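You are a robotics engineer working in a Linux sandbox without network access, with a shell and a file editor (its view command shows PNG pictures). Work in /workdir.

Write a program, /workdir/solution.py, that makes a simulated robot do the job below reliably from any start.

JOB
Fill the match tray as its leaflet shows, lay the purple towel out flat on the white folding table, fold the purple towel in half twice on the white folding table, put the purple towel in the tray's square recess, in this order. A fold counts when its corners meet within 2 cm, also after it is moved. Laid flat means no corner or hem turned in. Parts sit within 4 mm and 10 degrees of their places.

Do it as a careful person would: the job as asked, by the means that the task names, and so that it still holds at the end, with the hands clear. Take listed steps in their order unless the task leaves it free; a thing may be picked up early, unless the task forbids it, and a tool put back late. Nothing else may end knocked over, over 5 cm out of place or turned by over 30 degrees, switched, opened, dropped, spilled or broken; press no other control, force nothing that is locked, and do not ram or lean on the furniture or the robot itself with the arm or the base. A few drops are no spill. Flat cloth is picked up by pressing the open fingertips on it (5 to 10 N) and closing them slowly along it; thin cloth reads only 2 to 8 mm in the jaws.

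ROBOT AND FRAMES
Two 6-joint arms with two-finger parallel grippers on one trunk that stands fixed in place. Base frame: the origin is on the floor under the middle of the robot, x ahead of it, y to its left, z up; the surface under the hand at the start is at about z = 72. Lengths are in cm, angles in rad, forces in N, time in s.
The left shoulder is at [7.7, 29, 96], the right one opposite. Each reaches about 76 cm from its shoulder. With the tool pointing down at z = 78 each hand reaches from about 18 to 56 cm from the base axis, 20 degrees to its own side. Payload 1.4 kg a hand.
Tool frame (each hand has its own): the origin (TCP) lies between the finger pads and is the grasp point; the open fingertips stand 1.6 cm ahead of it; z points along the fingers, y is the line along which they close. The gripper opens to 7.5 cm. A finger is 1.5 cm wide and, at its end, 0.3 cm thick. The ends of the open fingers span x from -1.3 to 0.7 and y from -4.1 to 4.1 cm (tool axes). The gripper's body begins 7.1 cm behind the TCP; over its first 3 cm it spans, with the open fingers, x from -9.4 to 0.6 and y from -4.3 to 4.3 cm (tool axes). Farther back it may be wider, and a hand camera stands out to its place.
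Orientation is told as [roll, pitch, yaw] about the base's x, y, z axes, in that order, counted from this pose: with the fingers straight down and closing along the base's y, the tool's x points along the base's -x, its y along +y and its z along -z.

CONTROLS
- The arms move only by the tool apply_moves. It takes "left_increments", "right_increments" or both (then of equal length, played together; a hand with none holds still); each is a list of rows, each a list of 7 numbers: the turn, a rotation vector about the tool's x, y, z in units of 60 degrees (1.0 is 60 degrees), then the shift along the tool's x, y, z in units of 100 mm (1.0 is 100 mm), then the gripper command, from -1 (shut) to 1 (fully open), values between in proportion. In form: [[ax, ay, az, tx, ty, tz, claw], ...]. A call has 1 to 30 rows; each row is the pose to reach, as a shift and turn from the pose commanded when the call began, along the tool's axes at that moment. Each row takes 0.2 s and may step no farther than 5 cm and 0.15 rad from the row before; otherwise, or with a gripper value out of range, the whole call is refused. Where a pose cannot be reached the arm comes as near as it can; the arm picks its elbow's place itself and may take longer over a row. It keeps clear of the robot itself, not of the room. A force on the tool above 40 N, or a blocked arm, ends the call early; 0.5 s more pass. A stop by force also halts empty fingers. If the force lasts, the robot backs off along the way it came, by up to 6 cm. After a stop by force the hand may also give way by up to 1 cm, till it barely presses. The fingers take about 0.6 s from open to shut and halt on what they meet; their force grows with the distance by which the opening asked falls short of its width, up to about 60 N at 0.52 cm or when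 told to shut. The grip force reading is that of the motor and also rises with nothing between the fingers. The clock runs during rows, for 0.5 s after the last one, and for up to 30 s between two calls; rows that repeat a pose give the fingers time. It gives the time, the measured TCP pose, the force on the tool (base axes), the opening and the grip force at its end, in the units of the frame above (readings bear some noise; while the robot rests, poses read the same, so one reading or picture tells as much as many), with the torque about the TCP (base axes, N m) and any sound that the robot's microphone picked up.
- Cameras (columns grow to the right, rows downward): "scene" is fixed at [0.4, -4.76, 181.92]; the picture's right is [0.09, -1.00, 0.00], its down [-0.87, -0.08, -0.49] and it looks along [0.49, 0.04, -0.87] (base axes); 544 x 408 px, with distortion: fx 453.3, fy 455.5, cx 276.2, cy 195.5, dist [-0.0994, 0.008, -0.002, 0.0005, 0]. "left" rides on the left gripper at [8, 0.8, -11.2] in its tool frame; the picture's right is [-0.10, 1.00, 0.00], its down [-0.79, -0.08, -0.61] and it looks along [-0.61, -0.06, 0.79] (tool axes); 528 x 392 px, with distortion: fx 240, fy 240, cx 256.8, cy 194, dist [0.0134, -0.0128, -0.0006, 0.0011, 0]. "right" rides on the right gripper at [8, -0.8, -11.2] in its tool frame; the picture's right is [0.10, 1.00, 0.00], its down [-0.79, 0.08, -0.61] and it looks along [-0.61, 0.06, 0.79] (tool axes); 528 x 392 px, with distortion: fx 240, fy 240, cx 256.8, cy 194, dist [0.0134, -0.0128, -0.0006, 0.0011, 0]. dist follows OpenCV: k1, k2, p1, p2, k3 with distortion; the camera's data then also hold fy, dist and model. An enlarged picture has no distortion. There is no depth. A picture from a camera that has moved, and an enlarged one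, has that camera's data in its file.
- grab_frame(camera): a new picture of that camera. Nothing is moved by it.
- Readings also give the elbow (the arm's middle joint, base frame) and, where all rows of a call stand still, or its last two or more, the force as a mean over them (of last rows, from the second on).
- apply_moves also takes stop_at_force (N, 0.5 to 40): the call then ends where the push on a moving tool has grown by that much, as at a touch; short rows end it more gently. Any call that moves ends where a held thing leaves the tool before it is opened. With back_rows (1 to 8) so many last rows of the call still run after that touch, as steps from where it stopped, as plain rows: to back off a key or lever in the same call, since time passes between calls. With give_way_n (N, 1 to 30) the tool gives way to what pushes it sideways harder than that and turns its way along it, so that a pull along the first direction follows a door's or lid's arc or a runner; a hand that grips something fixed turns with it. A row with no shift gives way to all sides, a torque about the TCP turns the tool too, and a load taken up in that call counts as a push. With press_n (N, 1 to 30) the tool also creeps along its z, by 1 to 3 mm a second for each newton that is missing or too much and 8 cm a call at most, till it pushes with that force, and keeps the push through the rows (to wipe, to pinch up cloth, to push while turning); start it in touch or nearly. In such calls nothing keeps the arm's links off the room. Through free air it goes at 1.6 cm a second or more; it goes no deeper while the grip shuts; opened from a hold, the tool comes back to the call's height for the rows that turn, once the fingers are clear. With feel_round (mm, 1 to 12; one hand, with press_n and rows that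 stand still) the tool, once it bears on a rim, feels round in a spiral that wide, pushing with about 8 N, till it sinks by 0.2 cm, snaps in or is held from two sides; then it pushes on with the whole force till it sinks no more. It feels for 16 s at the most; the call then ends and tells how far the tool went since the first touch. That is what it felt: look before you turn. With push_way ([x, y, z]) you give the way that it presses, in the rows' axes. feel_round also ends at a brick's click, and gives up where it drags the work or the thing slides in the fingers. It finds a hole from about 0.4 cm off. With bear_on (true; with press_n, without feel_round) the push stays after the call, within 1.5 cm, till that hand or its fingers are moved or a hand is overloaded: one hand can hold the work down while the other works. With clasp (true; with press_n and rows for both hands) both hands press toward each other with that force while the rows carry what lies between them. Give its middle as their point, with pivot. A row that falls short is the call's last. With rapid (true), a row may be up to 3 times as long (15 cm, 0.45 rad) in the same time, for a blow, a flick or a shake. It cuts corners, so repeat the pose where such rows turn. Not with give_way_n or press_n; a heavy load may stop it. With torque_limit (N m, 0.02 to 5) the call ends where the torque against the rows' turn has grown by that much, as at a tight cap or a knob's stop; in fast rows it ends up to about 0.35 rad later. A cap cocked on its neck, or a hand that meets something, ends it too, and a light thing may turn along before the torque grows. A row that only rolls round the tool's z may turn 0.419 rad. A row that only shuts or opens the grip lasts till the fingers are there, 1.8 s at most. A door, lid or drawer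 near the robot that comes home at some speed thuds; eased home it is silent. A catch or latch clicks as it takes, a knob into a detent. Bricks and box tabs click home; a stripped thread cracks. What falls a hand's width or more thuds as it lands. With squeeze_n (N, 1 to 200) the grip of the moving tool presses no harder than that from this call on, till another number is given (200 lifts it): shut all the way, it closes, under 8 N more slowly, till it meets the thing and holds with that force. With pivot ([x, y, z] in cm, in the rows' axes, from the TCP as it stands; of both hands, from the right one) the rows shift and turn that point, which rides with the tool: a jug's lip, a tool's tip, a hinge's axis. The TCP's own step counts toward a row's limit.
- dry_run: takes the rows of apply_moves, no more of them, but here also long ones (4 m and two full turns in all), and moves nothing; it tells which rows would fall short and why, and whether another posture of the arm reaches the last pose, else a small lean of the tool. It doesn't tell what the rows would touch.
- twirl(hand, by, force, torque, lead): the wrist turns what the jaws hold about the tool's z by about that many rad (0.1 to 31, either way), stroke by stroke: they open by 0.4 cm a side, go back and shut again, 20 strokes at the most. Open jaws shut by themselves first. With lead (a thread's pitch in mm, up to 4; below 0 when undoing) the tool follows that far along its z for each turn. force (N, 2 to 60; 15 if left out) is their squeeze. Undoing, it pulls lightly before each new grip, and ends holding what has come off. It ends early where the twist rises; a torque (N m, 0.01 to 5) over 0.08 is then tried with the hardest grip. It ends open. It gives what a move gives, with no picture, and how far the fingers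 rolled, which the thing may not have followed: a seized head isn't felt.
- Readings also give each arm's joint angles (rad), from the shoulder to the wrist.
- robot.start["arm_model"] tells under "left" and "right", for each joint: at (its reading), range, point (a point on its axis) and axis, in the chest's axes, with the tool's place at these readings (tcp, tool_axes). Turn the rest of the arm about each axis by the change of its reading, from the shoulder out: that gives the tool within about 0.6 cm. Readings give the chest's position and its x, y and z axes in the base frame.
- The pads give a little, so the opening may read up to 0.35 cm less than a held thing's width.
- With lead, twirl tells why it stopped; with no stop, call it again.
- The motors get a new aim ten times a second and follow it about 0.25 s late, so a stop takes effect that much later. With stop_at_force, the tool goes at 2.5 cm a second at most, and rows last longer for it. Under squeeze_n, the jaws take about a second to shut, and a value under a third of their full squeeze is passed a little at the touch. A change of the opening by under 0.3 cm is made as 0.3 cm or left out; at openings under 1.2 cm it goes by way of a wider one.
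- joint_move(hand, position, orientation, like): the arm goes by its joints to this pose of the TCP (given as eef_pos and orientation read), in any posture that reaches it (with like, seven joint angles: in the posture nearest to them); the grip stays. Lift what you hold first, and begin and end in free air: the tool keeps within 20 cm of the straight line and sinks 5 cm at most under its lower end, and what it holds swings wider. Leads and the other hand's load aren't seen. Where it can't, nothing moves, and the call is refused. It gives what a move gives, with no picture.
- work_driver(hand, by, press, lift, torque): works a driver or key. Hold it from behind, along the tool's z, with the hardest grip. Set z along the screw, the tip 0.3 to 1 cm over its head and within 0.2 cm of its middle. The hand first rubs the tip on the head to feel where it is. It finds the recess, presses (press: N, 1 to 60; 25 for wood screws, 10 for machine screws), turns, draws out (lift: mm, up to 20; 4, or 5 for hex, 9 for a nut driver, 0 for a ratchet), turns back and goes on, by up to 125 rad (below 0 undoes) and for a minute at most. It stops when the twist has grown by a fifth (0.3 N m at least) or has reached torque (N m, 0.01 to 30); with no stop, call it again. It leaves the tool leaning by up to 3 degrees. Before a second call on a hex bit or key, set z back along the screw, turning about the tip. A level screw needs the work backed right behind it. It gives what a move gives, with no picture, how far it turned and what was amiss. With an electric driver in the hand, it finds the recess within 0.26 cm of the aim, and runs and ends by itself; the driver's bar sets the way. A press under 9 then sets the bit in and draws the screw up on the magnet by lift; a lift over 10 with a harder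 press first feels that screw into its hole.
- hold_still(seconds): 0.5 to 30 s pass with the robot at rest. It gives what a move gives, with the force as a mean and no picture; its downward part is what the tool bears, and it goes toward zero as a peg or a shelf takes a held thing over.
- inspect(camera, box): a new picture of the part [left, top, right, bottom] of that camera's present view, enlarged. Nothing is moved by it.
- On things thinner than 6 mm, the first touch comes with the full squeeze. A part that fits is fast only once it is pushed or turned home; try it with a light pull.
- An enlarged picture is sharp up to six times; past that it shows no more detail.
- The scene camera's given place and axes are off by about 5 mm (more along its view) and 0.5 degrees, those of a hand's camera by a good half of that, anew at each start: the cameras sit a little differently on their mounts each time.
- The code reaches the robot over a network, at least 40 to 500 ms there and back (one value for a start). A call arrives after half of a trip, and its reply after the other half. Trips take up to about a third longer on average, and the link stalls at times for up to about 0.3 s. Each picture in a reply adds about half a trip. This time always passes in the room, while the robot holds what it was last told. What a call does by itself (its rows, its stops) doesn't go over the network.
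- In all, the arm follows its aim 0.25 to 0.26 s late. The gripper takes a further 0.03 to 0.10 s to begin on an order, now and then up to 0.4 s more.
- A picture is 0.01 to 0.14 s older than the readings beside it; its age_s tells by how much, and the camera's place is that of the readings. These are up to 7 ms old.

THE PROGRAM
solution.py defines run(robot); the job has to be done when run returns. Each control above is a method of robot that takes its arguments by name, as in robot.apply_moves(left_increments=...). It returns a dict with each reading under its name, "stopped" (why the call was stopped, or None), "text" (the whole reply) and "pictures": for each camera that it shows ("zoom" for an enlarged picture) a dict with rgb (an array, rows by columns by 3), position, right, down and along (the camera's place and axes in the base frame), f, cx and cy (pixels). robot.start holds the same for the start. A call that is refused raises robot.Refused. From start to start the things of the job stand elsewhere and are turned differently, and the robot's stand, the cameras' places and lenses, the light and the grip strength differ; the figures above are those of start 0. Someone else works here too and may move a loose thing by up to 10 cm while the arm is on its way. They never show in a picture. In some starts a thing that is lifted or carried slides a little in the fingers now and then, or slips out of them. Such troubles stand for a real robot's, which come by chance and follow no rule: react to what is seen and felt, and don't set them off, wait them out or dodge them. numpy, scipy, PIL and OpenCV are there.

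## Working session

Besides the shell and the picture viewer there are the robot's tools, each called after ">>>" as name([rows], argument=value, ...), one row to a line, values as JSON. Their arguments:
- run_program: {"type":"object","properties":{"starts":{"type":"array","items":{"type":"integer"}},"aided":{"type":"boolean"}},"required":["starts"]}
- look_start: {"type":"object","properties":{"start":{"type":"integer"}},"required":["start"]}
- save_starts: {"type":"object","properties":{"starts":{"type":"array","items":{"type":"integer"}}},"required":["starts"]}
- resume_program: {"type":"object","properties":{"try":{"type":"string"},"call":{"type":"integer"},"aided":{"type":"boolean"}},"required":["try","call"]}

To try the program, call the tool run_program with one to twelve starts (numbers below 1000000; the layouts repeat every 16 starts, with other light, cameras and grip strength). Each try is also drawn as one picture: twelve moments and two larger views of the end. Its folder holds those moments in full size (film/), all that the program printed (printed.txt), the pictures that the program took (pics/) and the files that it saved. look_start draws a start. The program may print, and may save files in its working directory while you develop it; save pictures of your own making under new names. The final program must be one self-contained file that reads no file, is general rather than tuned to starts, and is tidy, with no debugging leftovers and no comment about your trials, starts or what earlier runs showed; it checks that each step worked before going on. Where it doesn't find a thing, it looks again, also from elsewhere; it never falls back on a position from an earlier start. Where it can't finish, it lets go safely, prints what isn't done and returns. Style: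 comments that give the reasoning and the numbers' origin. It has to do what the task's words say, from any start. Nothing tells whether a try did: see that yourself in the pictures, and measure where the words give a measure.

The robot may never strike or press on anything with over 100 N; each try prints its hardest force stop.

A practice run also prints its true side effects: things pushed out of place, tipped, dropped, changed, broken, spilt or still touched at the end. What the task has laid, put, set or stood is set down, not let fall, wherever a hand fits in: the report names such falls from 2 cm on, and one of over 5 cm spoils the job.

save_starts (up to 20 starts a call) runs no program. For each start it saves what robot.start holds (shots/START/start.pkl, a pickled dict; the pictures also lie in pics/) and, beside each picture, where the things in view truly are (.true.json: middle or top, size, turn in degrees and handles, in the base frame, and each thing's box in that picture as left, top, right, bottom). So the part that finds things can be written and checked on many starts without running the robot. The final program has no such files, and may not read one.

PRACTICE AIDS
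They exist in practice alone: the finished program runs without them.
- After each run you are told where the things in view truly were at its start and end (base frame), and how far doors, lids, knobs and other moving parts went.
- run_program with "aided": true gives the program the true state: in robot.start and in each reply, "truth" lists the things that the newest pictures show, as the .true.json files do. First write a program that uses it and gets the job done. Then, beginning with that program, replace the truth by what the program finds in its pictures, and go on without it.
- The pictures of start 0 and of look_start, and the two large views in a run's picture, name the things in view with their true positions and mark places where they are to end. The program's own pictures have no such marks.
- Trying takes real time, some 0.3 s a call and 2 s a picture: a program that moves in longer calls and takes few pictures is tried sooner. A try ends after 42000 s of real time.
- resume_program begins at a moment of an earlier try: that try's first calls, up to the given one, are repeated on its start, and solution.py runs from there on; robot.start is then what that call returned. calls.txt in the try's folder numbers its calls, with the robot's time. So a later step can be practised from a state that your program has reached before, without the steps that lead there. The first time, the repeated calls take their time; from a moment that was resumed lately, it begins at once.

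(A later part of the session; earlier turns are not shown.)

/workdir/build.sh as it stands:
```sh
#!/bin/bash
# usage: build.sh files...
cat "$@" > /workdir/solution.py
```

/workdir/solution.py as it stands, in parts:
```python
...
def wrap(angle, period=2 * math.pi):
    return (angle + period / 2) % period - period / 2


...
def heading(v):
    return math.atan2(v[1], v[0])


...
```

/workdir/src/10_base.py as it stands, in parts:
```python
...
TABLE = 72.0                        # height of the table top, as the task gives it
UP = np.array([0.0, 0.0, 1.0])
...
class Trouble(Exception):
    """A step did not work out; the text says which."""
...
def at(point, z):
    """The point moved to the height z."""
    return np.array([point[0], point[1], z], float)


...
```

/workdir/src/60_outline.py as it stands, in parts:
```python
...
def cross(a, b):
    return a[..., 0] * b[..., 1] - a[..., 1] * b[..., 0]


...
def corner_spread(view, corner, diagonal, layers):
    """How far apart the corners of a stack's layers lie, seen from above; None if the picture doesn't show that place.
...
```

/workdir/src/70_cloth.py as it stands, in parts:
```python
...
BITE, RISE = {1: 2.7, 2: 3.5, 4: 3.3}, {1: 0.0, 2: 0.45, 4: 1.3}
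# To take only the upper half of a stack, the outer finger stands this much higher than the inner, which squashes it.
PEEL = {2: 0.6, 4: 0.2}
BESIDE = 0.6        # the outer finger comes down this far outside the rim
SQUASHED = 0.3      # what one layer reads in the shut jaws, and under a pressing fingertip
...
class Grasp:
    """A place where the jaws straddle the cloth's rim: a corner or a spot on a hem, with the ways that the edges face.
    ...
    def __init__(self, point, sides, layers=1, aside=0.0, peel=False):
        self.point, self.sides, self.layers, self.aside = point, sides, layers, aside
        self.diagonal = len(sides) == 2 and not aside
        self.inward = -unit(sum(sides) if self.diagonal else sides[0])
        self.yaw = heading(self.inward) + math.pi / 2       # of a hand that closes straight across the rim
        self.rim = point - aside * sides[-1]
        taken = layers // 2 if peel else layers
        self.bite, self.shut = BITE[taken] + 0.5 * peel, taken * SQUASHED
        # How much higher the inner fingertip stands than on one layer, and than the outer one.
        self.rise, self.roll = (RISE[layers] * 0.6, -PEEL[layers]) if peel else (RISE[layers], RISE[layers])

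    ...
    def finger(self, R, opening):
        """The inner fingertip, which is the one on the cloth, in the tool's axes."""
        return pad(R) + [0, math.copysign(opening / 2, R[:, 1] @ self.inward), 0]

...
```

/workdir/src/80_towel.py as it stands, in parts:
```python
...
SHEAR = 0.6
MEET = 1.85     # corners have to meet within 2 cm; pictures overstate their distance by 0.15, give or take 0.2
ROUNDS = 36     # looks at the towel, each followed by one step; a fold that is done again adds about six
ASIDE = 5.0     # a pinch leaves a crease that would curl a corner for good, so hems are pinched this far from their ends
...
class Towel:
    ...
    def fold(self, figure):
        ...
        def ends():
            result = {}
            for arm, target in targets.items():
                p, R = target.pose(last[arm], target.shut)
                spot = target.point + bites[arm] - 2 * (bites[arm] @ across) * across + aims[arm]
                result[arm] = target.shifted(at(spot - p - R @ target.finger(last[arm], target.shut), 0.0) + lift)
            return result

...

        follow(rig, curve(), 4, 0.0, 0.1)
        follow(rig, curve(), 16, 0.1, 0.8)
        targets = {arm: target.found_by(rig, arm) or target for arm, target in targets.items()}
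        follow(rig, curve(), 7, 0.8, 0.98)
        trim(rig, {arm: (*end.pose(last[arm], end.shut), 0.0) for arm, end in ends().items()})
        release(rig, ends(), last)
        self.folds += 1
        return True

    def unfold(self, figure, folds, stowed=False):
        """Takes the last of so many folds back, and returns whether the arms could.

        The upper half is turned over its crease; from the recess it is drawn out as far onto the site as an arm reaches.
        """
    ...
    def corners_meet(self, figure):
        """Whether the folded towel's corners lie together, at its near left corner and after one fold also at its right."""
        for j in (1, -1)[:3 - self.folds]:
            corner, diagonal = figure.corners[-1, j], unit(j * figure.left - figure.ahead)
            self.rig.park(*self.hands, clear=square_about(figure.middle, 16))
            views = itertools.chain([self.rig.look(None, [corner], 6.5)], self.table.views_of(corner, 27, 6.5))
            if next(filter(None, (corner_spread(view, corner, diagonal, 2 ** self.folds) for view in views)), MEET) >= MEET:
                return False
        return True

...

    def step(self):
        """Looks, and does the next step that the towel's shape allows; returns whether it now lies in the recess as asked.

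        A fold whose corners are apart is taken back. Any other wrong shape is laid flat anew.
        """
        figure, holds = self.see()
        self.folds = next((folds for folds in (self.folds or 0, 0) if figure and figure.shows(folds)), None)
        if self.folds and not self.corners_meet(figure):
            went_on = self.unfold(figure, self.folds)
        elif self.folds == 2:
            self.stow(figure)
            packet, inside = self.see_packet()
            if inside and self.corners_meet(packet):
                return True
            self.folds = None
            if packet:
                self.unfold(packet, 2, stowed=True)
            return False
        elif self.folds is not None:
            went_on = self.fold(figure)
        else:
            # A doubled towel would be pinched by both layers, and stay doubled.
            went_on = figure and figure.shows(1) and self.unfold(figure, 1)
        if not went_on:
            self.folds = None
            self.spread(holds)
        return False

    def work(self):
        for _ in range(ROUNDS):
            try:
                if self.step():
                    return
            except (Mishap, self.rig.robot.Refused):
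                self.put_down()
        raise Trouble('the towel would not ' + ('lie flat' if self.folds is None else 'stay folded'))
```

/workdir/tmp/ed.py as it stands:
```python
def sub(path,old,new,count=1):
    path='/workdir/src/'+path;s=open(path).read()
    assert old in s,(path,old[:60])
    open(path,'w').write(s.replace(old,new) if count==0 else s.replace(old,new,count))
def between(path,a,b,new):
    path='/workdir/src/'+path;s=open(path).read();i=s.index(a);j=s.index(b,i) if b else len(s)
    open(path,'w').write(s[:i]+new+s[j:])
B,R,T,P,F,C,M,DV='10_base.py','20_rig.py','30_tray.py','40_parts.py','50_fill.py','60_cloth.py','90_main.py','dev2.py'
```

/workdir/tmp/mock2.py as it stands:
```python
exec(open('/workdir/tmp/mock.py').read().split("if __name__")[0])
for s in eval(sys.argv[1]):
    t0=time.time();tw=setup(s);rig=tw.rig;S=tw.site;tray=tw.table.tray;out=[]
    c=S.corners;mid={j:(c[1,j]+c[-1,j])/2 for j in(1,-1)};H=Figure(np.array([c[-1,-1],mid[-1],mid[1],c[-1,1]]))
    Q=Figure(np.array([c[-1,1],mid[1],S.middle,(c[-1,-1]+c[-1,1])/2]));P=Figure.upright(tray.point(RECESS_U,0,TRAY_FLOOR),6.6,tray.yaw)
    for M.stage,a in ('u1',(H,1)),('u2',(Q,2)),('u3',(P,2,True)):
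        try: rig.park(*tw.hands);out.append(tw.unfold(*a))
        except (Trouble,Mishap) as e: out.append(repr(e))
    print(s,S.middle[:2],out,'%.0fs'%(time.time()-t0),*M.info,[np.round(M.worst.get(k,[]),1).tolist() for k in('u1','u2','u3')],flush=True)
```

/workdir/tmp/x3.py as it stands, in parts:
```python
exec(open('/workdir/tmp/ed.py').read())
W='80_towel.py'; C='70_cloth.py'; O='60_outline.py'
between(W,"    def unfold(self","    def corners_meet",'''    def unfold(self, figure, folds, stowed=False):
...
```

```bash
cd /workdir && python tmp/fo.py 044 4 12 20 21 28 36 37 44 52 60; grep -h "corner_spread" runs/044_start*/dev.txt | grep -v None | awk '{printf "%s:%.2f/%.2f  ", $(NF-3), $(NF-2), $NF} END{print ""}'; for s in 12 20 44 52; do echo == $s; grep -E "found_by|\] pinch|follow|release" runs/044_start$s/dev.txt | sed -E 's/array//g; s/ +/ /g' | tail -n +1 | grep -B12 -A3 "follow 7" | cut -c1-230 | head -34; done
```

```text
4 fold1 R [ 0.0  0.4  1.5] L [ 0.6  0.2  1.0] moved [ 0.2  0.4  1.4  0.7]
12 fold1 R [-0.0  0.6  1.7] L [-0.3 -1.7  0.4] moved [ 0.1 -0.2 -0.6 -0.1]
12 fold1 R [-0.7  1.3  1.6] L [ 0.3 -0.5  0.6] moved [ 0.5 -0.3  0.1 -0.3]
12   fold2 [ 0.0  0.0  2.1] [-0.5  0.9  0.8] [ 0.1  0.7  0.6] [-0.2  0.9  0.1] max 1.07
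12   later [ 0.0  0.0  2.1] [-0.5  0.9  0.8] [ 0.1  0.7  0.6] [-0.2  0.9  0.1] max 1.07
20 fold1 R [ 0.1  1.2  1.2] L [ 1.9  0.2  1.3] moved [-0.0 -0.7  0.0  0.2]
20 fold1 R [-1.9  1.6  0.5] L [ 0.8  0.1  1.1] moved [ 0.7 -0.1  0.4  0.0]
21 fold1 R [ 0.1  0.7  1.7] L [ 0.2 -0.7  0.5] moved [ 0.6 -0.6 -0.6  0.2]
28 fold1 R [-0.6  1.1  1.5] L [ 0.9  0.4  0.7] moved [ 0.4 -0.6  0.2  0.3]
28   fold2 [ 0.0  0.0  2.1] [-0.4  0.7  0.5] [ 0.7  0.5  0.5] [-0.2  0.1  0.1] max 1.14
28   later [ 0.0  0.0  0.1] [-0.2  0.4  1.5] [-0.3 26.0  0.6] [-1.3 25.5  0.1] max 26.01
36 fold1 R [ 0.0  0.4  1.6] L [ 1.7 -0.2  0.7] moved [ 0.6  0.1  0.3  0.6]
37 fold1 R [-0.2  0.8  2.1] L [ 0.6  0.3  0.3] moved [ 0.7 -0.6  0.2 -0.1]
37   fold2 [ 0.0  0.0  1.9] [ 0.3  1.5  1.0] [ 0.3  1.1  0.5] [-0.3  0.8  0.0] max 1.49
37   later [ 0.0  0.0  0.1] [-0.2  0.3  1.5] [  0.7  25.6   0.7] [  0.1  25.4   0.3] max 25.62
44 fold1 R [-0.3  0.5  1.2] L [-0.0  0.1  1.3] moved [ 0.2 -0.1  0.3  0.0]
44 fold1 R [-1.7  1.3  0.4] L [-0.0  0.2  0.9] moved [-3.5  0.8  1.1  0.1]
44 fold1 R [-1.6  1.5  0.4] L [-0.2 -0.0  0.8] moved [-4.7  1.0  1.7 -0.1]
52 fold1 R [-0.1  1.3  1.8] L [ 2.6 -0.2  1.2] moved [ 0.4 -0.5  0.5  0.3]
52 fold1 R [-0.4  1.0  1.3] L [ 2.6  0.1  1.2] moved [ 1.4 -0.7 -1.5 -0.7]
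60 fold1 R [-0.1  0.7  1.9] L [ 0.1 -0.1  0.7] moved [ 0.6 -0.3  0.5 -0.1]
60   fold2 [ 0.0  0.0  2.0] [-0.1  1.2  1.1] [ 0.1  0.8  0.5] [ 0.0  0.7  0.0] max 1.20
60   later [ 0.0  0.0  0.0] [-0.1  0.2  1.4] [ 0.5  2.5  1.5] [-0.5 15.2  1.0] max 15.16

== 12
[ 183.4 1027 p30] follow 26 [('l', ([52.91, 22.16, 72.79]), 'off', ([ 0.05, -0.19, 0.29]), 0.44), ('r', ([50.3 , 3.54, 72.64]), 'off', ([0.09, 0.06, 0.14]), 0.22)]
[ 185.5 1042 p30] release l inner 2.59 z 0.62 outer -1.39 z 0.64 gap 3.98 F [-3.9 1.2 0.6]
[ 185.5 1042 p30] release r inner 2.64 z 0.56 outer -1.36 z 0.57 gap 4.00 F [-2. -0.4 0.1]
[ 186.9 1048 p30] release l inner 2.60 z 6.07 outer -1.38 z 6.08 gap 3.98 F [ 3.3 -1.1 0. ]
[ 186.9 1048 p30] release r inner 2.59 z 5.99 outer -1.41 z 6.01 gap 4.00 F [ 0. 0.5 -0.2]
[ 205.7 1095 p33] found_by left [55.44 24.09 72. ] [ 0.42 -0.04 0. ] to true [0.04 0.25 0.5 ]
[ 205.7 1097 p34] found_by right [49.97 -0.75 72. ] [0.34 0.91 0. ] to true [ 0.29 -0.05 0.3 ]
[ 215.1 1145 p34] pinch [('left', (-103, 25), 'gap', 0.42, 'tip', ([52.92, 19.74, 72.36]), 'bite', ([-3.67, -4.34, 0. ])), ('right', (77, 25), 'gap', 0.33, 'tip', ([49.31, 5.48, 72.17]), 'bite', ([-1.8 , 5.26, 0. ]))]
[ 216.7 1161 p34] follow 4 [('l', ([50.8 , 20.12, 75.22]), 'off', ([-0.1 , -0.11, -0.1 ]), 0.4), ('r', ([47.19, 6.01, 74.9 ]), 'off', ([-0.07, 0.16, -0.25]), 0.33)]
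[ 220.6 1197 p34] follow 16 [('l', ([36.46, 23.49, 78.47]), 'off', ([-0.26, -0.14, 0.09]), 0.4), ('r', ([32.79, 8.76, 78.26]), 'off', ([-0.16, 0.27, -0.09]), 0.33)]
[ 220.6 1200 p35] found_by left [30.64 29.73 72. ] [0.34 0.02 0. ] to true [ 0.21 -0.05 0.4 ]
[ 220.6 1203 p36] found_by right [25.15 4.72 72. ] [0.6 0.34 0. ] to true [-0.05 -0.46 0.6 ]
[ 223.1 1223 p36] follow 7 [('l', ([33.42, 24.4 , 73.66]), 'off', ([ 0.01, -0.13, 0.1 ]), 0.4), ('r', ([29.82, 9.76, 73.92]), 'off', ([-0.04, 0.27, 0.36]), 0.33)]
[ 227.8 1274 p38] release l inner 2.79 z 0.43 outer -1.21 z 0.44 gap 4.00 F [1.1 0.2 0.1]
[ 227.8 1274 p38] release r inner 2.71 z 0.20 outer -1.32 z 0.21 gap 4.03 F [ 0.5 0.8 -0.3]
[ 229.4 1282 p38] release l inner 2.78 z 6.55 outer -1.22 z 6.54 gap 4.00 F [ 0. 0.8 -0.8]
--
[ 265.3 1464 p45] follow 22 [('l', ([51.92, 19.92, 72.7 ]), 'off', ([-0.13, -0.06, 0.4 ]), 0.4), ('r', ([49.21, 4.9 , 72.97]), 'off', ([-0.09, 0.42, 0.67]), 0.44)]
[ 267.3 1482 p45] release l inner 2.63 z 0.62 outer -1.40 z 0.63 gap 4.03 F [-3.4 0.5 1.1]
[ 267.3 1482 p45] release r inner 2.74 z 0.60 outer -1.26 z 0.59 gap 4.00 F [-2.4 -1.2 0.2]
[ 268.7 1490 p45] release l inner 2.77 z 6.10 outer -1.26 z 6.11 gap 4.03 F [ 0.2 0.2 -1.2]
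[ 268.7 1490 p45] release r inner 2.90 z 5.93 outer -1.10 z 5.91 gap 4.00 F [-0.3 0.3 0. ]
[ 287.4 1540 p48] found_by left [55.93 23.05 72. ] [0.36 0.06 0. ] to true [0.11 0.19 0.4 ]
[ 287.4 1541 p49] found_by right [51.25 -0.94 72. ] [0.35 0.62 0. ] to true [ 0.31 -0.39 0.3 ]
[ 296.8 1596 p49] pinch [('left', (-102, 25), 'gap', 0.44, 'tip', ([53.23, 18.69, 72.34]), 'bite', ([-3.82, -4.39, 0. ])), ('right', (78, 31), 'gap', 0.44, 'tip', ([50.83, 5.25, 72.23]), 'bite', ([-1.77, 5.46, 0. ]))]
[ 298.4 1633 p49] follow 4 [('l', ([51.25, 19.24, 75.07]), 'off', ([ 0.04, 0.04, -0.23]), 0.42), ('r', ([49.04, 5.83, 75.16]), 'off', ([ 0.27, 0.27, -0.04]), 0.4)]
[ 302.2 1709 p49] follow 16 [('l', ([36.87, 22.58, 78.42]), 'off', ([-0.24, -0.26, 0.05]), 0.42), ('r', ([34.63, 8.76, 79.01]), 'off', ([0.27, 1.06, 0.65]), 0.4)]
[ 302.2 1713 p50] found_by left [30.8 29.07 72. ] [ 0.79 -0.43 0. ] to true [ 0.01 -0.14 0.4 ]
[ 302.2 1719 p51] found_by right [26.59 3.5 72. ] [ 0.5 -0.11 0. ] to true [ 0.1 -0.3 0.6]
[ 304.7 1763 p51] follow 7 [('l', ([33.99, 23.13, 73.57]), 'off', ([-0.28, -0.24, 0.01]), 0.42), ('r', ([31.54, 9.32, 74.45]), 'off', ([0.39, 1.18, 0.89]), 0.4)]
[ 310.2 1873 p53] release l inner 2.71 z 0.37 outer -1.32 z 0.37 gap 4.03 F [ 0.9 -0.4 -1.4]
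[ 310.2 1873 p53] release r inner 2.79 z 0.34 outer -1.21 z 0.33 gap 4.00 F [ 0.7 0.9 -0.3]
[ 311.6 1885 p53] release l inner 2.61 z 6.35 outer -1.42 z 6.36 gap 4.03 F [-0.3 0.4 -0.9]
[ 311.6 1885 p53] release r inner 2.66 z 6.13 outer -1.34 z 6.14 gap 4.00 F [-0.6 -1. -0.2]
== 20
[ 141.4 902 p27] follow 26 [('l', ([38.53, 33.31, 72.69]), 'off', ([ 0.3 , -0.18, 0.19]), 0.39), ('r', ([30.99, 17.02, 72.9 ]), 'off', ([0.12, 0.07, 0.4 ]), 0.3)]
[ 143.3 918 p27] release l inner 2.90 z 0.31 outer -1.15 z 0.28 gap 4.05 F [ 1.9 0.1 -0.7]
[ 143.3 918 p27] release r inner 2.75 z 0.44 outer -1.24 z 0.46 gap 4.05 F [ 0. -1.7 -0.2]
[ 144.9 923 p27] release l inner 2.82 z 6.19 outer -1.23 z 6.16 gap 4.05 F [ 0.1 -0.2 -0.7]
[ 144.9 923 p27] release r inner 2.71 z 5.94 outer -1.28 z 5.94 gap 4.05 F [ 0.2 -1.1 -0.4]
[ 161.1 965 p30] found_by left [61.3 27.35 72. ] [ 0.5 -0.15 0. ] to true [-0.5 0.2 0.6]
[ 161.1 966 p31] found_by right [51.16 3.47 72. ] [-0.16 0.41 0. ] to true [ 0.2 -0.09 0.3 ]
[ 169.7 1020 p31] pinch [('left', (-263, -15), 'gap', 0.39, 'tip', ([58.02, 23.55, 72.44]), 'bite', ([-4.6 , -3.46, 0. ])), ('right', (57, 31), 'gap', 0.41, 'tip', ([51.15, 9.31, 72.14]), 'bite', ([-0.63, 5.7 , 0. ]))]
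[ 171.3 1038 p31] follow 4 [('l', ([55.91, 24.14, 75.03]), 'off', ([-0.2 , -0.18, -0.33]), 0.39), ('r', ([49.29, 10.11, 74.88]), 'off', ([-0.01, -0.07, -0.2 ]), 0.39)]
[ 175.1 1073 p31] follow 16 [('l', ([42.67, 29.52, 78.21]), 'off', ([-0.05, -0.11, -0.12]), 0.37), ('r', ([36.41, 16.31, 78.38]), 'off', ([0.09, 0.12, 0.11]), 0.39)]
[ 175.1 1074 p32] found_by left [37.46 36.53 72. ] [0.13 0.02 0. ] to true [0.2 0.05 0.7 ]
[ 175.1 1076 p33] found_by right [28.19 13.84 72. ] [-0.42 -0.49 0. ] to true [ 0.23 -0.15 0.7 ]
[ 177.3 1097 p33] follow 7 [('l', ([39.58, 30.86, 73.72]), 'off', ([ 0.17, -0.15, 0.15]), 0.35), ('r', ([32.74, 17.36, 73.88]), 'off', ([0.17, 0.1 , 0.32]), 0.39)]
[ 181.6 1148 p35] release l inner 2.95 z 0.45 outer -0.48 z 0.43 gap 3.96 F [2.5 0.3 0.9]
[ 181.6 1148 p35] release r inner 2.76 z 0.28 outer -1.13 z 0.26 gap 3.96 F [1.3 1.1 0.5]
[ 183.2 1160 p35] release l inner 2.80 z 6.24 outer -0.63 z 6.21 gap 3.96 F [-0.8 -0.9 -0.9]
--
[ 216.3 1331 p42] follow 22 [('l', ([58.19, 22.99, 73.24]), 'off', ([ 0.17, -0.55, 0.94]), 0.32), ('r', ([51.22, 9.74, 72.93]), 'off', ([0.17, 0.63, 0.63]), 0.41)]
[ 218.3 1346 p42] release l inner 2.62 z 0.82 outer -1.35 z 0.84 gap 4.03 F [-3.6 0.9 1.6]
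[ 218.3 1346 p42] release r inner 2.87 z 0.56 outer -1.18 z 0.57 gap 4.05 F [-2.3 -1.6 0.6]
[ 219.6 1352 p42] release l inner 2.68 z 6.25 outer -1.29 z 6.26 gap 4.03 F [ 4.3 -0.7 -1.2]
[ 219.6 1352 p42] release r inner 2.82 z 5.91 outer -1.23 z 5.89 gap 4.05 F [-0.3 -0.2 -0.9]
[ 237.2 1395 p45] found_by left [61.33 28.65 72. ] [0.36 0.02 0. ] to true [-0.18 0.03 0.3 ]
[ 237.2 1396 p46] found_by right [53.09 4.95 72. ] [-0.21 0.07 0. ] to true [0.92 0.38 0.3 ]
[ 245.6 1444 p46] pinch [('left', (-258, -7), 'gap', 0.44, 'tip', ([58.31, 24.96, 72.4 ]), 'bite', ([-4.17, -3.84, 0. ])), ('right', (72, 41), 'gap', 0.41, 'tip', ([52.73, 11.01, 72.39]), 'bite', ([-1.05, 5.68, 0. ]))]
[ 247.2 1463 p46] follow 4 [('l', ([56.29, 25.59, 75.16]), 'off', ([-0.08, -0.02, -0.2 ]), 0.41), ('r', ([50.85, 11.65, 75.33]), 'off', ([ 0.12, 0.03, -0.03]), 0.41)]
[ 251.0 1499 p46] follow 16 [('l', ([42.85, 30.07, 78.43]), 'off', ([ 0. , -0.08, 0.03]), 0.41), ('r', ([36.9 , 16.07, 78.64]), 'off', ([0.12, 0.18, 0.24]), 0.41)]
[ 251.0 1500 p47] found_by left [37.2 36.62 72. ] [ 0.36 -0.14 0. ] to true [0.03 0.12 0.7 ]
[ 251.0 1502 p48] found_by right [28.73 12.57 72. ] [ 0.8 -0.26 0. ] to true [ 0.37 -0.32 0.7 ]
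[ 253.2 1523 p48] follow 7 [('l', ([39.57, 31.06, 73.63]), 'off', ([-0.15, -0.12, 0.08]), 0.41), ('r', ([34.09, 16.91, 73.85]), 'off', ([0.12, 0.17, 0.3 ]), 0.41)]
[ 257.4 1574 p50] release l inner 2.71 z 0.35 outer -0.77 z 0.33 gap 4.03 F [-0.7 -0.2 -0.1]
[ 257.4 1574 p50] release r inner 2.83 z 0.28 outer -1.17 z 0.28 gap 4.00 F [ 1.6 1.2 -0.7]
[ 259.0 1597 p50] release l inner 2.81 z 6.26 outer -0.68 z 6.24 gap 4.03 F [-0.3 -0.9 -0.1]
== 44
[ 173.9 949 p28] follow 26 [('l', ([52.45, 21.33, 72.53]), 'off', ([ 0.09, -0.16, 0.03]), 0.37), ('r', ([50.23, 5.23, 72.83]), 'off', ([0.17, 0.1 , 0.33]), 0.43)]
[ 176.0 966 p28] release l inner 2.40 z 0.48 outer -1.57 z 0.53 gap 3.97 F [-2.2 0.6 0.6]
[ 176.0 966 p28] release r inner 2.62 z 0.44 outer -1.38 z 0.46 gap 4.00 F [-3.6 -2.3 1.1]
[ 177.6 973 p28] release l inner 2.48 z 6.24 outer -1.49 z 6.25 gap 3.97 F [-2.3 0.7 0.2]
[ 177.6 973 p28] release r inner 2.54 z 6.52 outer -1.46 z 6.54 gap 4.00 F [-2. -1.8 -0.1]
[ 196.8 1020 p31] found_by left [55.18 24.3 72. ] [ 0.2 -0.18 0. ] to true [0.32 0.19 0.3 ]
[ 196.8 1022 p32] found_by right [51.64 -0.17 72. ] [0.24 0.21 0. ] to true [ 0.12 -0.04 0.3 ]
[ 206.7 1069 p32] pinch [('left', (-99, 25), 'gap', 0.43, 'tip', ([52.65, 19.49, 72.32]), 'bite', ([-3.47, -4.39, 0. ])), ('right', (81, 31), 'gap', 0.34, 'tip', ([50.79, 5.47, 72.25]), 'bite', ([-2.02, 5.39, 0. ]))]
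[ 208.4 1084 p32] follow 4 [('l', ([50.85, 20.01, 75.22]), 'off', ([ 0.22, 0.06, -0.12]), 0.43), ('r', ([48.6 , 5.84, 74.97]), 'off', ([-0.09, 0.09, -0.3 ]), 0.34)]
[ 212.3 1121 p32] follow 16 [('l', ([36.61, 22.8 , 78.6 ]), 'off', ([ 0.11, -0.36, 0.13]), 0.43), ('r', ([34.23, 8.4 , 78.79]), 'off', ([0.25, 0.73, 0.33]), 0.34)]
[ 212.3 1124 p33] found_by left [29.99 28.93 72. ] [ 0.5 -0.33 0. ] to true [ 0.51 -0.1 0.3 ]
[ 212.3 1127 p34] found_by right [26.39 3.21 72. ] [ 0.73 -0.12 0. ] to true [-0.01 0.3 0.6 ]
[ 215.3 1149 p34] follow 7 [('l', ([33.31, 23.49, 73.58]), 'off', ([-0.05, -0.18, 0.01]), 0.43), ('r', ([31.13, 8.91, 74.11]), 'off', ([0.22, 0.86, 0.55]), 0.34)]
[ 220.9 1208 p36] release l inner 2.92 z 0.37 outer -1.11 z 0.36 gap 4.03 F [ 1.6 0.3 -1.5]
[ 220.9 1208 p36] release r inner 2.75 z 0.29 outer -1.22 z 0.29 gap 3.97 F [ 1.3 0.6 -0.2]
[ 222.6 1218 p36] release l inner 2.91 z 6.43 outer -1.12 z 6.38 gap 4.03 F [ 0.4 0. -1. ]
--
[ 258.0 1405 p44] follow 22 [('l', ([52.93, 19.97, 72.88]), 'off', ([ 0.13, -0.09, 0.58]), 0.28), ('r', ([50.21, 5.06, 73.17]), 'off', ([-0.24, 0.62, 0.87]), 0.37)]
[ 260.2 1422 p44] release l inner 2.46 z 0.60 outer -1.57 z 0.62 gap 4.03 F [-2.8 0.4 0.4]
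[ 260.2 1422 p44] release r inner 2.93 z 0.70 outer -1.04 z 0.71 gap 3.97 F [-2.4 -1.6 0.7]
[ 261.7 1432 p44] release l inner 2.61 z 6.12 outer -1.42 z 6.13 gap 4.03 F [-1.1 0.1 -1.6]
[ 261.7 1432 p44] release r inner 2.93 z 6.08 outer -1.04 z 6.06 gap 3.97 F [-4.1 -1.4 -0.3]
[ 280.7 1479 p47] found_by left [56.92 23.8 72. ] [ 0.18 -0.28 0. ] to true [0.3 0.17 0.4 ]
[ 280.7 1480 p48] found_by right [52.59 -1.1 72. ] [0.13 0.25 0. ] to true [ 0.08 -0.15 0.3 ]
[ 290.8 1568 p48] pinch [('left', (-101, 18), 'gap', 0.4, 'tip', ([54.29, 18.93, 72.34]), 'bite', ([-3.55, -4.47, 0. ])), ('right', (79, 31), 'gap', 0.47, 'tip', ([51.82, 4.88, 72.23]), 'bite', ([-1.96, 5.45, 0. ]))]
[ 292.8 1605 p48] follow 4 [('l', ([52.51, 19.47, 75.42]), 'off', ([0.25, 0.06, 0.05]), 0.4), ('r', ([49.8 , 5.29, 74.81]), 'off', ([ 0.08, 0.07, -0.46]), 0.37)]
[ 296.7 1671 p48] follow 16 [('l', ([38.18, 22.6 , 78.65]), 'off', ([ 0.16, -0.16, 0.14]), 0.4), ('r', ([35.11, 7.92, 78.48]), 'off', ([ 0.14, 0.34, -0.01]), 0.37)]
[ 296.7 1676 p49] found_by left [31.71 28.78 72. ] [ 0.5 -0.41 0. ] to true [ 0.39 -0.06 0.3 ]
[ 296.7 1683 p50] found_by right [27.16 3.35 72. ] [ 1.07 -0.2 0. ] to true [ 0.07 -0.05 0.6 ]
[ 299.6 1726 p50] follow 7 [('l', ([34.99, 23.19, 73.68]), 'off', ([ 0.13, -0.02, 0.12]), 0.4), ('r', ([32.48, 8.47, 73.92]), 'off', ([0.24, 0.49, 0.36]), 0.37)]
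[ 305.3 1837 p52] release l inner 2.92 z 0.42 outer -1.08 z 0.40 gap 4.00 F [ 0.4 -0.2 -0.9]
[ 305.3 1837 p52] release r inner 3.14 z 0.54 outer -0.86 z 0.47 gap 4.00 F [ 0.6 -0.2 0.7]
[ 306.9 1859 p52] release l inner 3.20 z 6.52 outer -0.80 z 6.47 gap 4.00 F [-0.6 0.1 -1.8]
== 52
[ 266.1 1267 p37] follow 26 [('l', ([37.54, 31.89, 72.54]), 'off', ([-0.02, -0.1 , 0.04]), 0.44), ('r', ([30.65, 16.54, 72.56]), 'off', ([-0.06, -0.06, 0.06]), 0.44)]
[ 268.2 1281 p37] release l inner 2.72 z 0.34 outer -1.27 z 0.34 gap 4.06 F [ 1.1 -0.2 -0.9]
[ 268.2 1281 p37] release r inner 2.72 z 0.41 outer -1.26 z 0.42 gap 4.04 F [-1. -0.7 0.6]
[ 269.7 1287 p37] release l inner 2.75 z 6.48 outer -1.25 z 6.46 gap 4.06 F [-0.4 -0.1 -1.6]
[ 269.7 1287 p37] release r inner 2.75 z 6.13 outer -1.23 z 6.12 gap 4.04 F [-0.6 -1.2 -0.6]
[ 295.2 1344 p40] found_by left [61.06 27.21 72. ] [ 0.49 -0.19 0. ] to true [-0.55 0.48 0.7 ]
[ 295.2 1346 p41] found_by right [50.8 3.56 72. ] [-0.24 0.7 0. ] to true [ 0.24 -0.46 0.3 ]
[ 303.9 1394 p41] pinch [('left', (-264, -15), 'gap', 0.33, 'tip', ([57.88, 23.55, 72.46]), 'bite', ([-4.66, -3.37, 0. ])), ('right', (56, 31), 'gap', 0.44, 'tip', ([50.93, 9.66, 72.15]), 'bite', ([-0.41, 5.72, 0. ]))]
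[ 305.6 1414 p41] follow 4 [('l', ([55.93, 24.35, 75.3 ]), 'off', ([-0.05, -0.06, -0.11]), 0.29), ('r', ([49.22, 10.6 , 75.21]), 'off', ([0.17, 0.07, 0.08]), 0.44)]
[ 309.5 1452 p41] follow 16 [('l', ([42.74, 30.29, 78.44]), 'off', ([ 0.03, -0.1 , 0.05]), 0.29), ('r', ([35.9 , 16.76, 78.59]), 'off', ([0.03, 0.12, 0.26]), 0.43)]
[ 309.5 1454 p42] found_by left [37.73 37.53 72. ] [ 0.59 -0.22 0. ] to true [-0.12 0.18 0.3 ]
[ 309.5 1458 p43] found_by right [27.58 14.41 72. ] [ 0.09 -0.03 0. ] to true [ 0.23 -0.48 0.5 ]
[ 312.1 1477 p43] follow 7 [('l', ([40.05, 31.6 , 73.74]), 'off', ([ 0.18, -0.12, 0.16]), 0.29), ('r', ([32.63, 18.25, 73.84]), 'off', ([0.06, 0.08, 0.28]), 0.43)]
[ 317.2 1574 p45] release l inner 2.93 z 0.36 outer -0.53 z 0.35 gap 3.99 F [ 2.4 0.1 -1.1]
[ 317.2 1574 p45] release r inner 2.69 z 0.30 outer -1.28 z 0.30 gap 4.03 F [ 1.5 1.9 -1.2]
[ 318.9 1593 p45] release l inner 2.95 z 6.24 outer -0.52 z 6.23 gap 3.99 F [ 0.9 -0.2 -0.8]
```

```bash
cd /workdir && awk 'length>124{print FILENAME":"FNR": "length}' src/[1-9]0_*.py | wc -l; awk 'length>127{print FILENAME":"FNR": "$0}' src/[1-9]0_*.py | cut -c1-200; grep -n "print(" src/[1-9]0_*.py; grep -n -i -E "start [0-9]|run [0-9]|trial|earlier|tried|debug|TODO" src/[1-9]0_*.py | cut -c1-170
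```

```text
16
src/50_fill.py:226:         result.append((cost + 0.035 * abs(tilt - 10) + 0.08 * seating * max(0, tilt - 20) + 0.25 * abs(wrap(heading(-R[:, 0]) - radial))
src/70_cloth.py:171:     The hands turn as the cloth does and keep their tilt, within leeway (degrees); in a fold, mirrored, it passes under the other finger.
src/80_towel.py:118:             return run >= 55 and Grasp(corner, [sense * np.cross(along, UP), -along], 1, np.interp(run, (140, 200), (3, ASIDE)))
src/80_towel.py:403:         """The packet's figure in a hand's picture of the recess, and whether it lies inside; (None, False) if it isn't there."""
src/80_towel.py:425:             for place in at(site.middle + 5 * side * site.ahead, middle[2]), at(site.middle - 8 * side * site.ahead, TABLE + 2):
src/90_main.py:29:        print('The job is done.')
src/90_main.py:33:        print(f'Stopped, because {trouble}. Not done: {", ".join(undone)}.')
src/40_parts.py:171:        """The white ball has no colour to go by, so every place is tried for a round, faint edge with white inside."""
src/80_towel.py:52:        self.middle, self.folds, self.tried = table.tray.point(10, 30, TABLE), None, []
src/80_towel.py:108:        which draws it out and into reach, but would spoil a towel that is mostly open. What has been tried promises less.
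src/80_towel.py:146:                norm(spot - old) < 4 for spot in spots for old in self.tried)
src/80_towel.py:209:        before, self.tried = self.tried, self.tried + 4 * [grasp.spot for grasp in starts.values()]
src/80_towel.py:215:        self.tried = []
src/80_towel.py:219:            self.tried = before[-4:] + [tip_of(arm) for arm in ends]
```

```bash
cd /workdir && sed -n '/^def fetch/,$p' src/50_fill.py; cat tmp/sh.py
```

```text
def fetch(table, part):
    """One attempt to bring a part nearer to its seat. Returns False if there is none to make."""
    for _ in range(2):
        if part.centre is None:
            table.search([part])
        if part.centre is None:
            part.refuted.clear()
    if part.centre is None:
        return False
    if part.axes[2, 2] < 0.5:
        move = plan_standing(table, part)
        if move:
            stand_up(table, part, *move)
    elif move := plan(table, part):
        carry_part(table, part, *move[1:])
    return bool(move)


def carry_part(table, part, arm, R_take, R_put, place):
    """Picks a part up and seats it or, given a place, stands it there. One that won't go in is put back."""
    rig = table.rig
    hold = take_part(table, arm, part, R_take)
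    if hold is None:
        return
    if place is not None:
        set_down(table, arm, part, hold, place, R_put)
        return
    origin = part.centre
    try:
        for miss in (0, 0), (-0.5, 0.25), (0.45, -0.25), (0, 0):
            rig.go(arm, at(hand_for(part, part.seat(table.tray), R_put), 85.0), R_put)
            if not holding(arm, part):
                break
            p, R, _ = arm.pose
            part.centre, part.axes = p + R @ hold[0], R @ hold[1]
            table.update_tray(arm, [part])
            if seat_ball(table, arm, part, hold, R_put) if part.ball else seat_in_pocket(table, arm, part, hold, R_put, miss):
                let_go(rig, arm, min(OPEN, arm.gap + 1.0), 1.2 * hover_for(part, R_put))
                seat = part.seat(table.tray)
                for view in itertools.chain([rig.look(arm, [seat], 6.0)], table.views_of(seat, 30, 12)):
                    if check_seated(table, view, part):
                        break
                break
    finally:
        if arm.opening == 0 and holding(arm, part):
            set_down(table, arm, part, hold, origin, R_take)
        elif not part.seated:
            part.centre, part.likeness = None, 0.0


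def fill_tray(table):
    """Goes through the leaflet's steps. Within a step, a part that its neighbour shuts in waits for that neighbour."""
    table.search(table.parts)
    for step in table.parts[:3], table.parts[3:5], table.parts[5:]:
        for _ in range(5 * len(step)):
            if not any(fetch(table, part) for part in step if not part.seated):
                break
        for part in step:
            if not part.seated:
                raise Trouble(f'the {part.name} is not in its place')
exec(open('/workdir/tmp/lib.py').read())
r,s,nc=map(int,sys.argv[1:4]);ns=list(map(int,sys.argv[4:]))
vs=[load(r,s,n) for n in ns] if ns else list(views(r,s))
sheet([show(v) for v in vs],nc)
```

```bash
cd /workdir && sed -n 218,230p src/50_fill.py && cat > tmp/x4.py <<'E'
exec(open('/workdir/tmp/ed.py').read())
W='80_towel.py'; C='70_cloth.py'; O='60_outline.py'
sub(C,"""# To take only the upper half of a stack, the outer finger stands this much higher than the inner, which squashes it.
PEEL = {2: 0.6, 4: 0.2}
""","""# To take only the upper half of a stack, the outer finger stands this much higher than the inner one, which squashes
# it. That puts the outer fingertip just above the lower half.
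PEEL = 0.45
""")
sub(C,"-PEEL[layers])","-PEEL)")
sub(C,"""    The hands turn as the cloth does and keep their tilt, within leeway (degrees); in a fold, mirrored, it passes under the other finger.
    route makes the curve between the fingertips' poses at both ends. Returns (cost, first axes, last axes).
""","""    The hands turn as the cloth does and keep their tilt, within leeway (degrees). In a fold, mirrored, the cloth
    passes under the other finger instead. route makes the curve between the fingertips' poses at both ends.
    Returns (cost, first axes, last axes).
""")
sub(W,"""            return run >= 55 and Grasp(corner, [sense * np.cross(along, UP), -along], 1, np.interp(run, (140, 200), (3, ASIDE)))
""","""            aside = np.interp(run, (140, 200), (3, ASIDE))
            return run >= 55 and Grasp(corner, [sense * np.cross(along, UP), -along], 1, aside)
""")
sub(W,'''"""The packet's figure in a hand's picture of the recess, and whether it lies inside; (None, False) if it isn't there."""''',
 '''"""The packet's figure in a hand's picture of the recess, or None, and whether it lies inside that recess."""''')
sub(W,"""            for place in at(site.middle + 5 * side * site.ahead, middle[2]), at(site.middle - 8 * side * site.ahead, TABLE + 2):
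""","""            for past, z in (5, middle[2]), (-8, TABLE + 2):
                place = at(site.middle + past * side * site.ahead, z)
""")
sub(W,"MEET = 1.85     # corners have to meet within 2 cm; pictures overstate their distance by 0.15, give or take 0.2",
      "MEET = 1.85     # corners have to meet within 2 cm, and pictures tell their distance to about 2 mm")
sub(W,"ROUNDS = 36     # looks at the towel, each followed by one step; a fold that is done again adds about six",
      "ROUNDS = 24     # looks at the towel, each followed by one step; six or seven do, and each mishap adds two to six")
sub(W,"""            if next(filter(None, (corner_spread(view, corner, diagonal, 2 ** self.folds) for view in views)), MEET) >= MEET:
                return False
""","""            apart = next(filter(None, (corner_spread(view, corner, diagonal, 2 ** self.folds) for view in views)), math.inf)
            print(f'{2 ** self.folds} corners of the towel lie within {apart:.1f} cm.')
            if apart >= MEET:
                return False
""")
sub(W,"    def step(self):","    def step(self, rounds_left):")
sub(W,"""                return True
            self.folds = None
            if packet:
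""","""                return True
            if inside and rounds_left < 4:
                raise Trouble('the corners came apart in the recess')
            self.folds = None
            if packet:
""")
sub(W,"""        for _ in range(ROUNDS):
            try:
                if self.step():""","""        for rounds_left in reversed(range(ROUNDS)):
            try:
                if self.step(rounds_left):""")
E
python tmp/x4.py
```

```text
        body = p + shape @ R.T
        room = min(table.clearance(body, part, not seating), table.clearance(np.r_[body + hover / 2, body + hover], part))
        if seating and not part.ball:
            room, slack = map(min, (room, slack), best_lean(table, arm, part, centre, R, shape))
        if room < 0.25 or slack < 0.04:
            continue
        sight = np.linspace(centre, p + R @ arm.eye + (0 if seating else hover), 12)[2:]
        towel = np.linalg.norm(table.towel[:, None] - body[shape[:, 2] > 0, :2], axis=-1).min(initial=9)
        result.append((cost + 0.035 * abs(tilt - 10) + 0.08 * seating * max(0, tilt - 20) + 0.25 * abs(wrap(heading(-R[:, 0]) - radial))
                       + 4 * max(0, 0.3 - slack) + 2 * max(0, 1.1 - room) + 0.4 * max(0, 2.5 - towel)
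                       + 0.6 * max(0, 1.3 - table.clearance(sight, part, False)), tilt, R))
    return sorted(result, key=lambda stance: stance[0])
```

```bash
cd /workdir && python - <<'E'
exec(open('/workdir/tmp/ed.py').read())
sub(F,"""        result.append((cost + 0.035 * abs(tilt - 10) + 0.08 * seating * max(0, tilt - 20) + 0.25 * abs(wrap(heading(-R[:, 0]) - radial))
                       + 4 * max""","""        result.append((cost + 0.035 * abs(tilt - 10) + 0.08 * seating * max(0, tilt - 20)
                       + 0.25 * abs(wrap(heading(-R[:, 0]) - radial))
                       + 4 * max""")
E
./build.sh src/[1-9]0_*.py; python -c "import ast;ast.parse(open('solution.py').read())"; wc -l solution.py; timeout 100 python tmp/mock2.py "[3,12]"|cut -c1-120; timeout 100 python tmp/mock.py "[0,9]" | cut -c1-200
cat > tmp/names.py <<'E'
# undefined global names in solution.py
import ast,builtins,sys
t=ast.parse(open('/workdir/solution.py').read());d=set(dir(builtins))
for n in ast.walk(t):
    if isinstance(n,(ast.FunctionDef,ast.ClassDef)): d.add(n.name)
    elif isinstance(n,ast.Name) and isinstance(n.ctx,ast.Store): d.add(n.id)
    elif isinstance(n,ast.arg): d.add(n.arg)
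    elif isinstance(n,ast.alias): d.add((n.asname or n.name).split('.')[0])
    elif isinstance(n,ast.ExceptHandler) and n.name: d.add(n.name)
used={n.id for n in ast.walk(t) if isinstance(n,ast.Name) and isinstance(n.ctx,ast.Load)}|{n.attr for n in ast.walk(t) if isinstance(n,ast.Attribute)}
print('undefined',{n.id for n in ast.walk(t) if isinstance(n,ast.Name)}-d)
top={n.name for n in ast.walk(t) if isinstance(n,(ast.FunctionDef,ast.ClassDef))}|{x.id for n in t.body if isinstance(n,ast.Assign) for y in n.targets for x in ast.walk(y) if isinstance(x,ast.Name)}|{(a.asname or a.name) for n in ast.walk(t) if isinstance(n,(ast.Import,ast.ImportFrom)) for a in n.names}
print('unused',top-used-{'run','__init__'})
E
python tmp/names.py; cp solution.py clean_v1.py
```

```text
2681 solution.py
3 [41. 25.] [True, True, True] 3s u1 [(-98,10),(82,36)] >[(-98,10),(62,41)] u2 [(-8,10)] >[(-8,10)] u3 [(0,10)] >[(32,36
12 [40.  6.] [True, True, True] 2s u1 [(-90,25),(90,25)] >[(-90,25),(90,25)] u2 [(0,10)] >[(0,10)] u3 [(0,-7)] >[(30,25)
0 tray [ 39.5 -29.9] 0 site [41. 15.] -8 [True, [[22, 17, None], [14, 17, 17], [16, 17, None]], True] 5s ['STOW tilt 0 u -2.9'] [0.27 2.72 9.  ]
9 tray [ 39.5 -29.9] 0 site [43. 17.] -16 [True, [[57, 17, None], [50, 17, 17], [38, 17, None]], True] 4s ['STOW tilt 0 u -3.0'] [0.27 3.05 9.  ]
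undefined set()
unused set()
```

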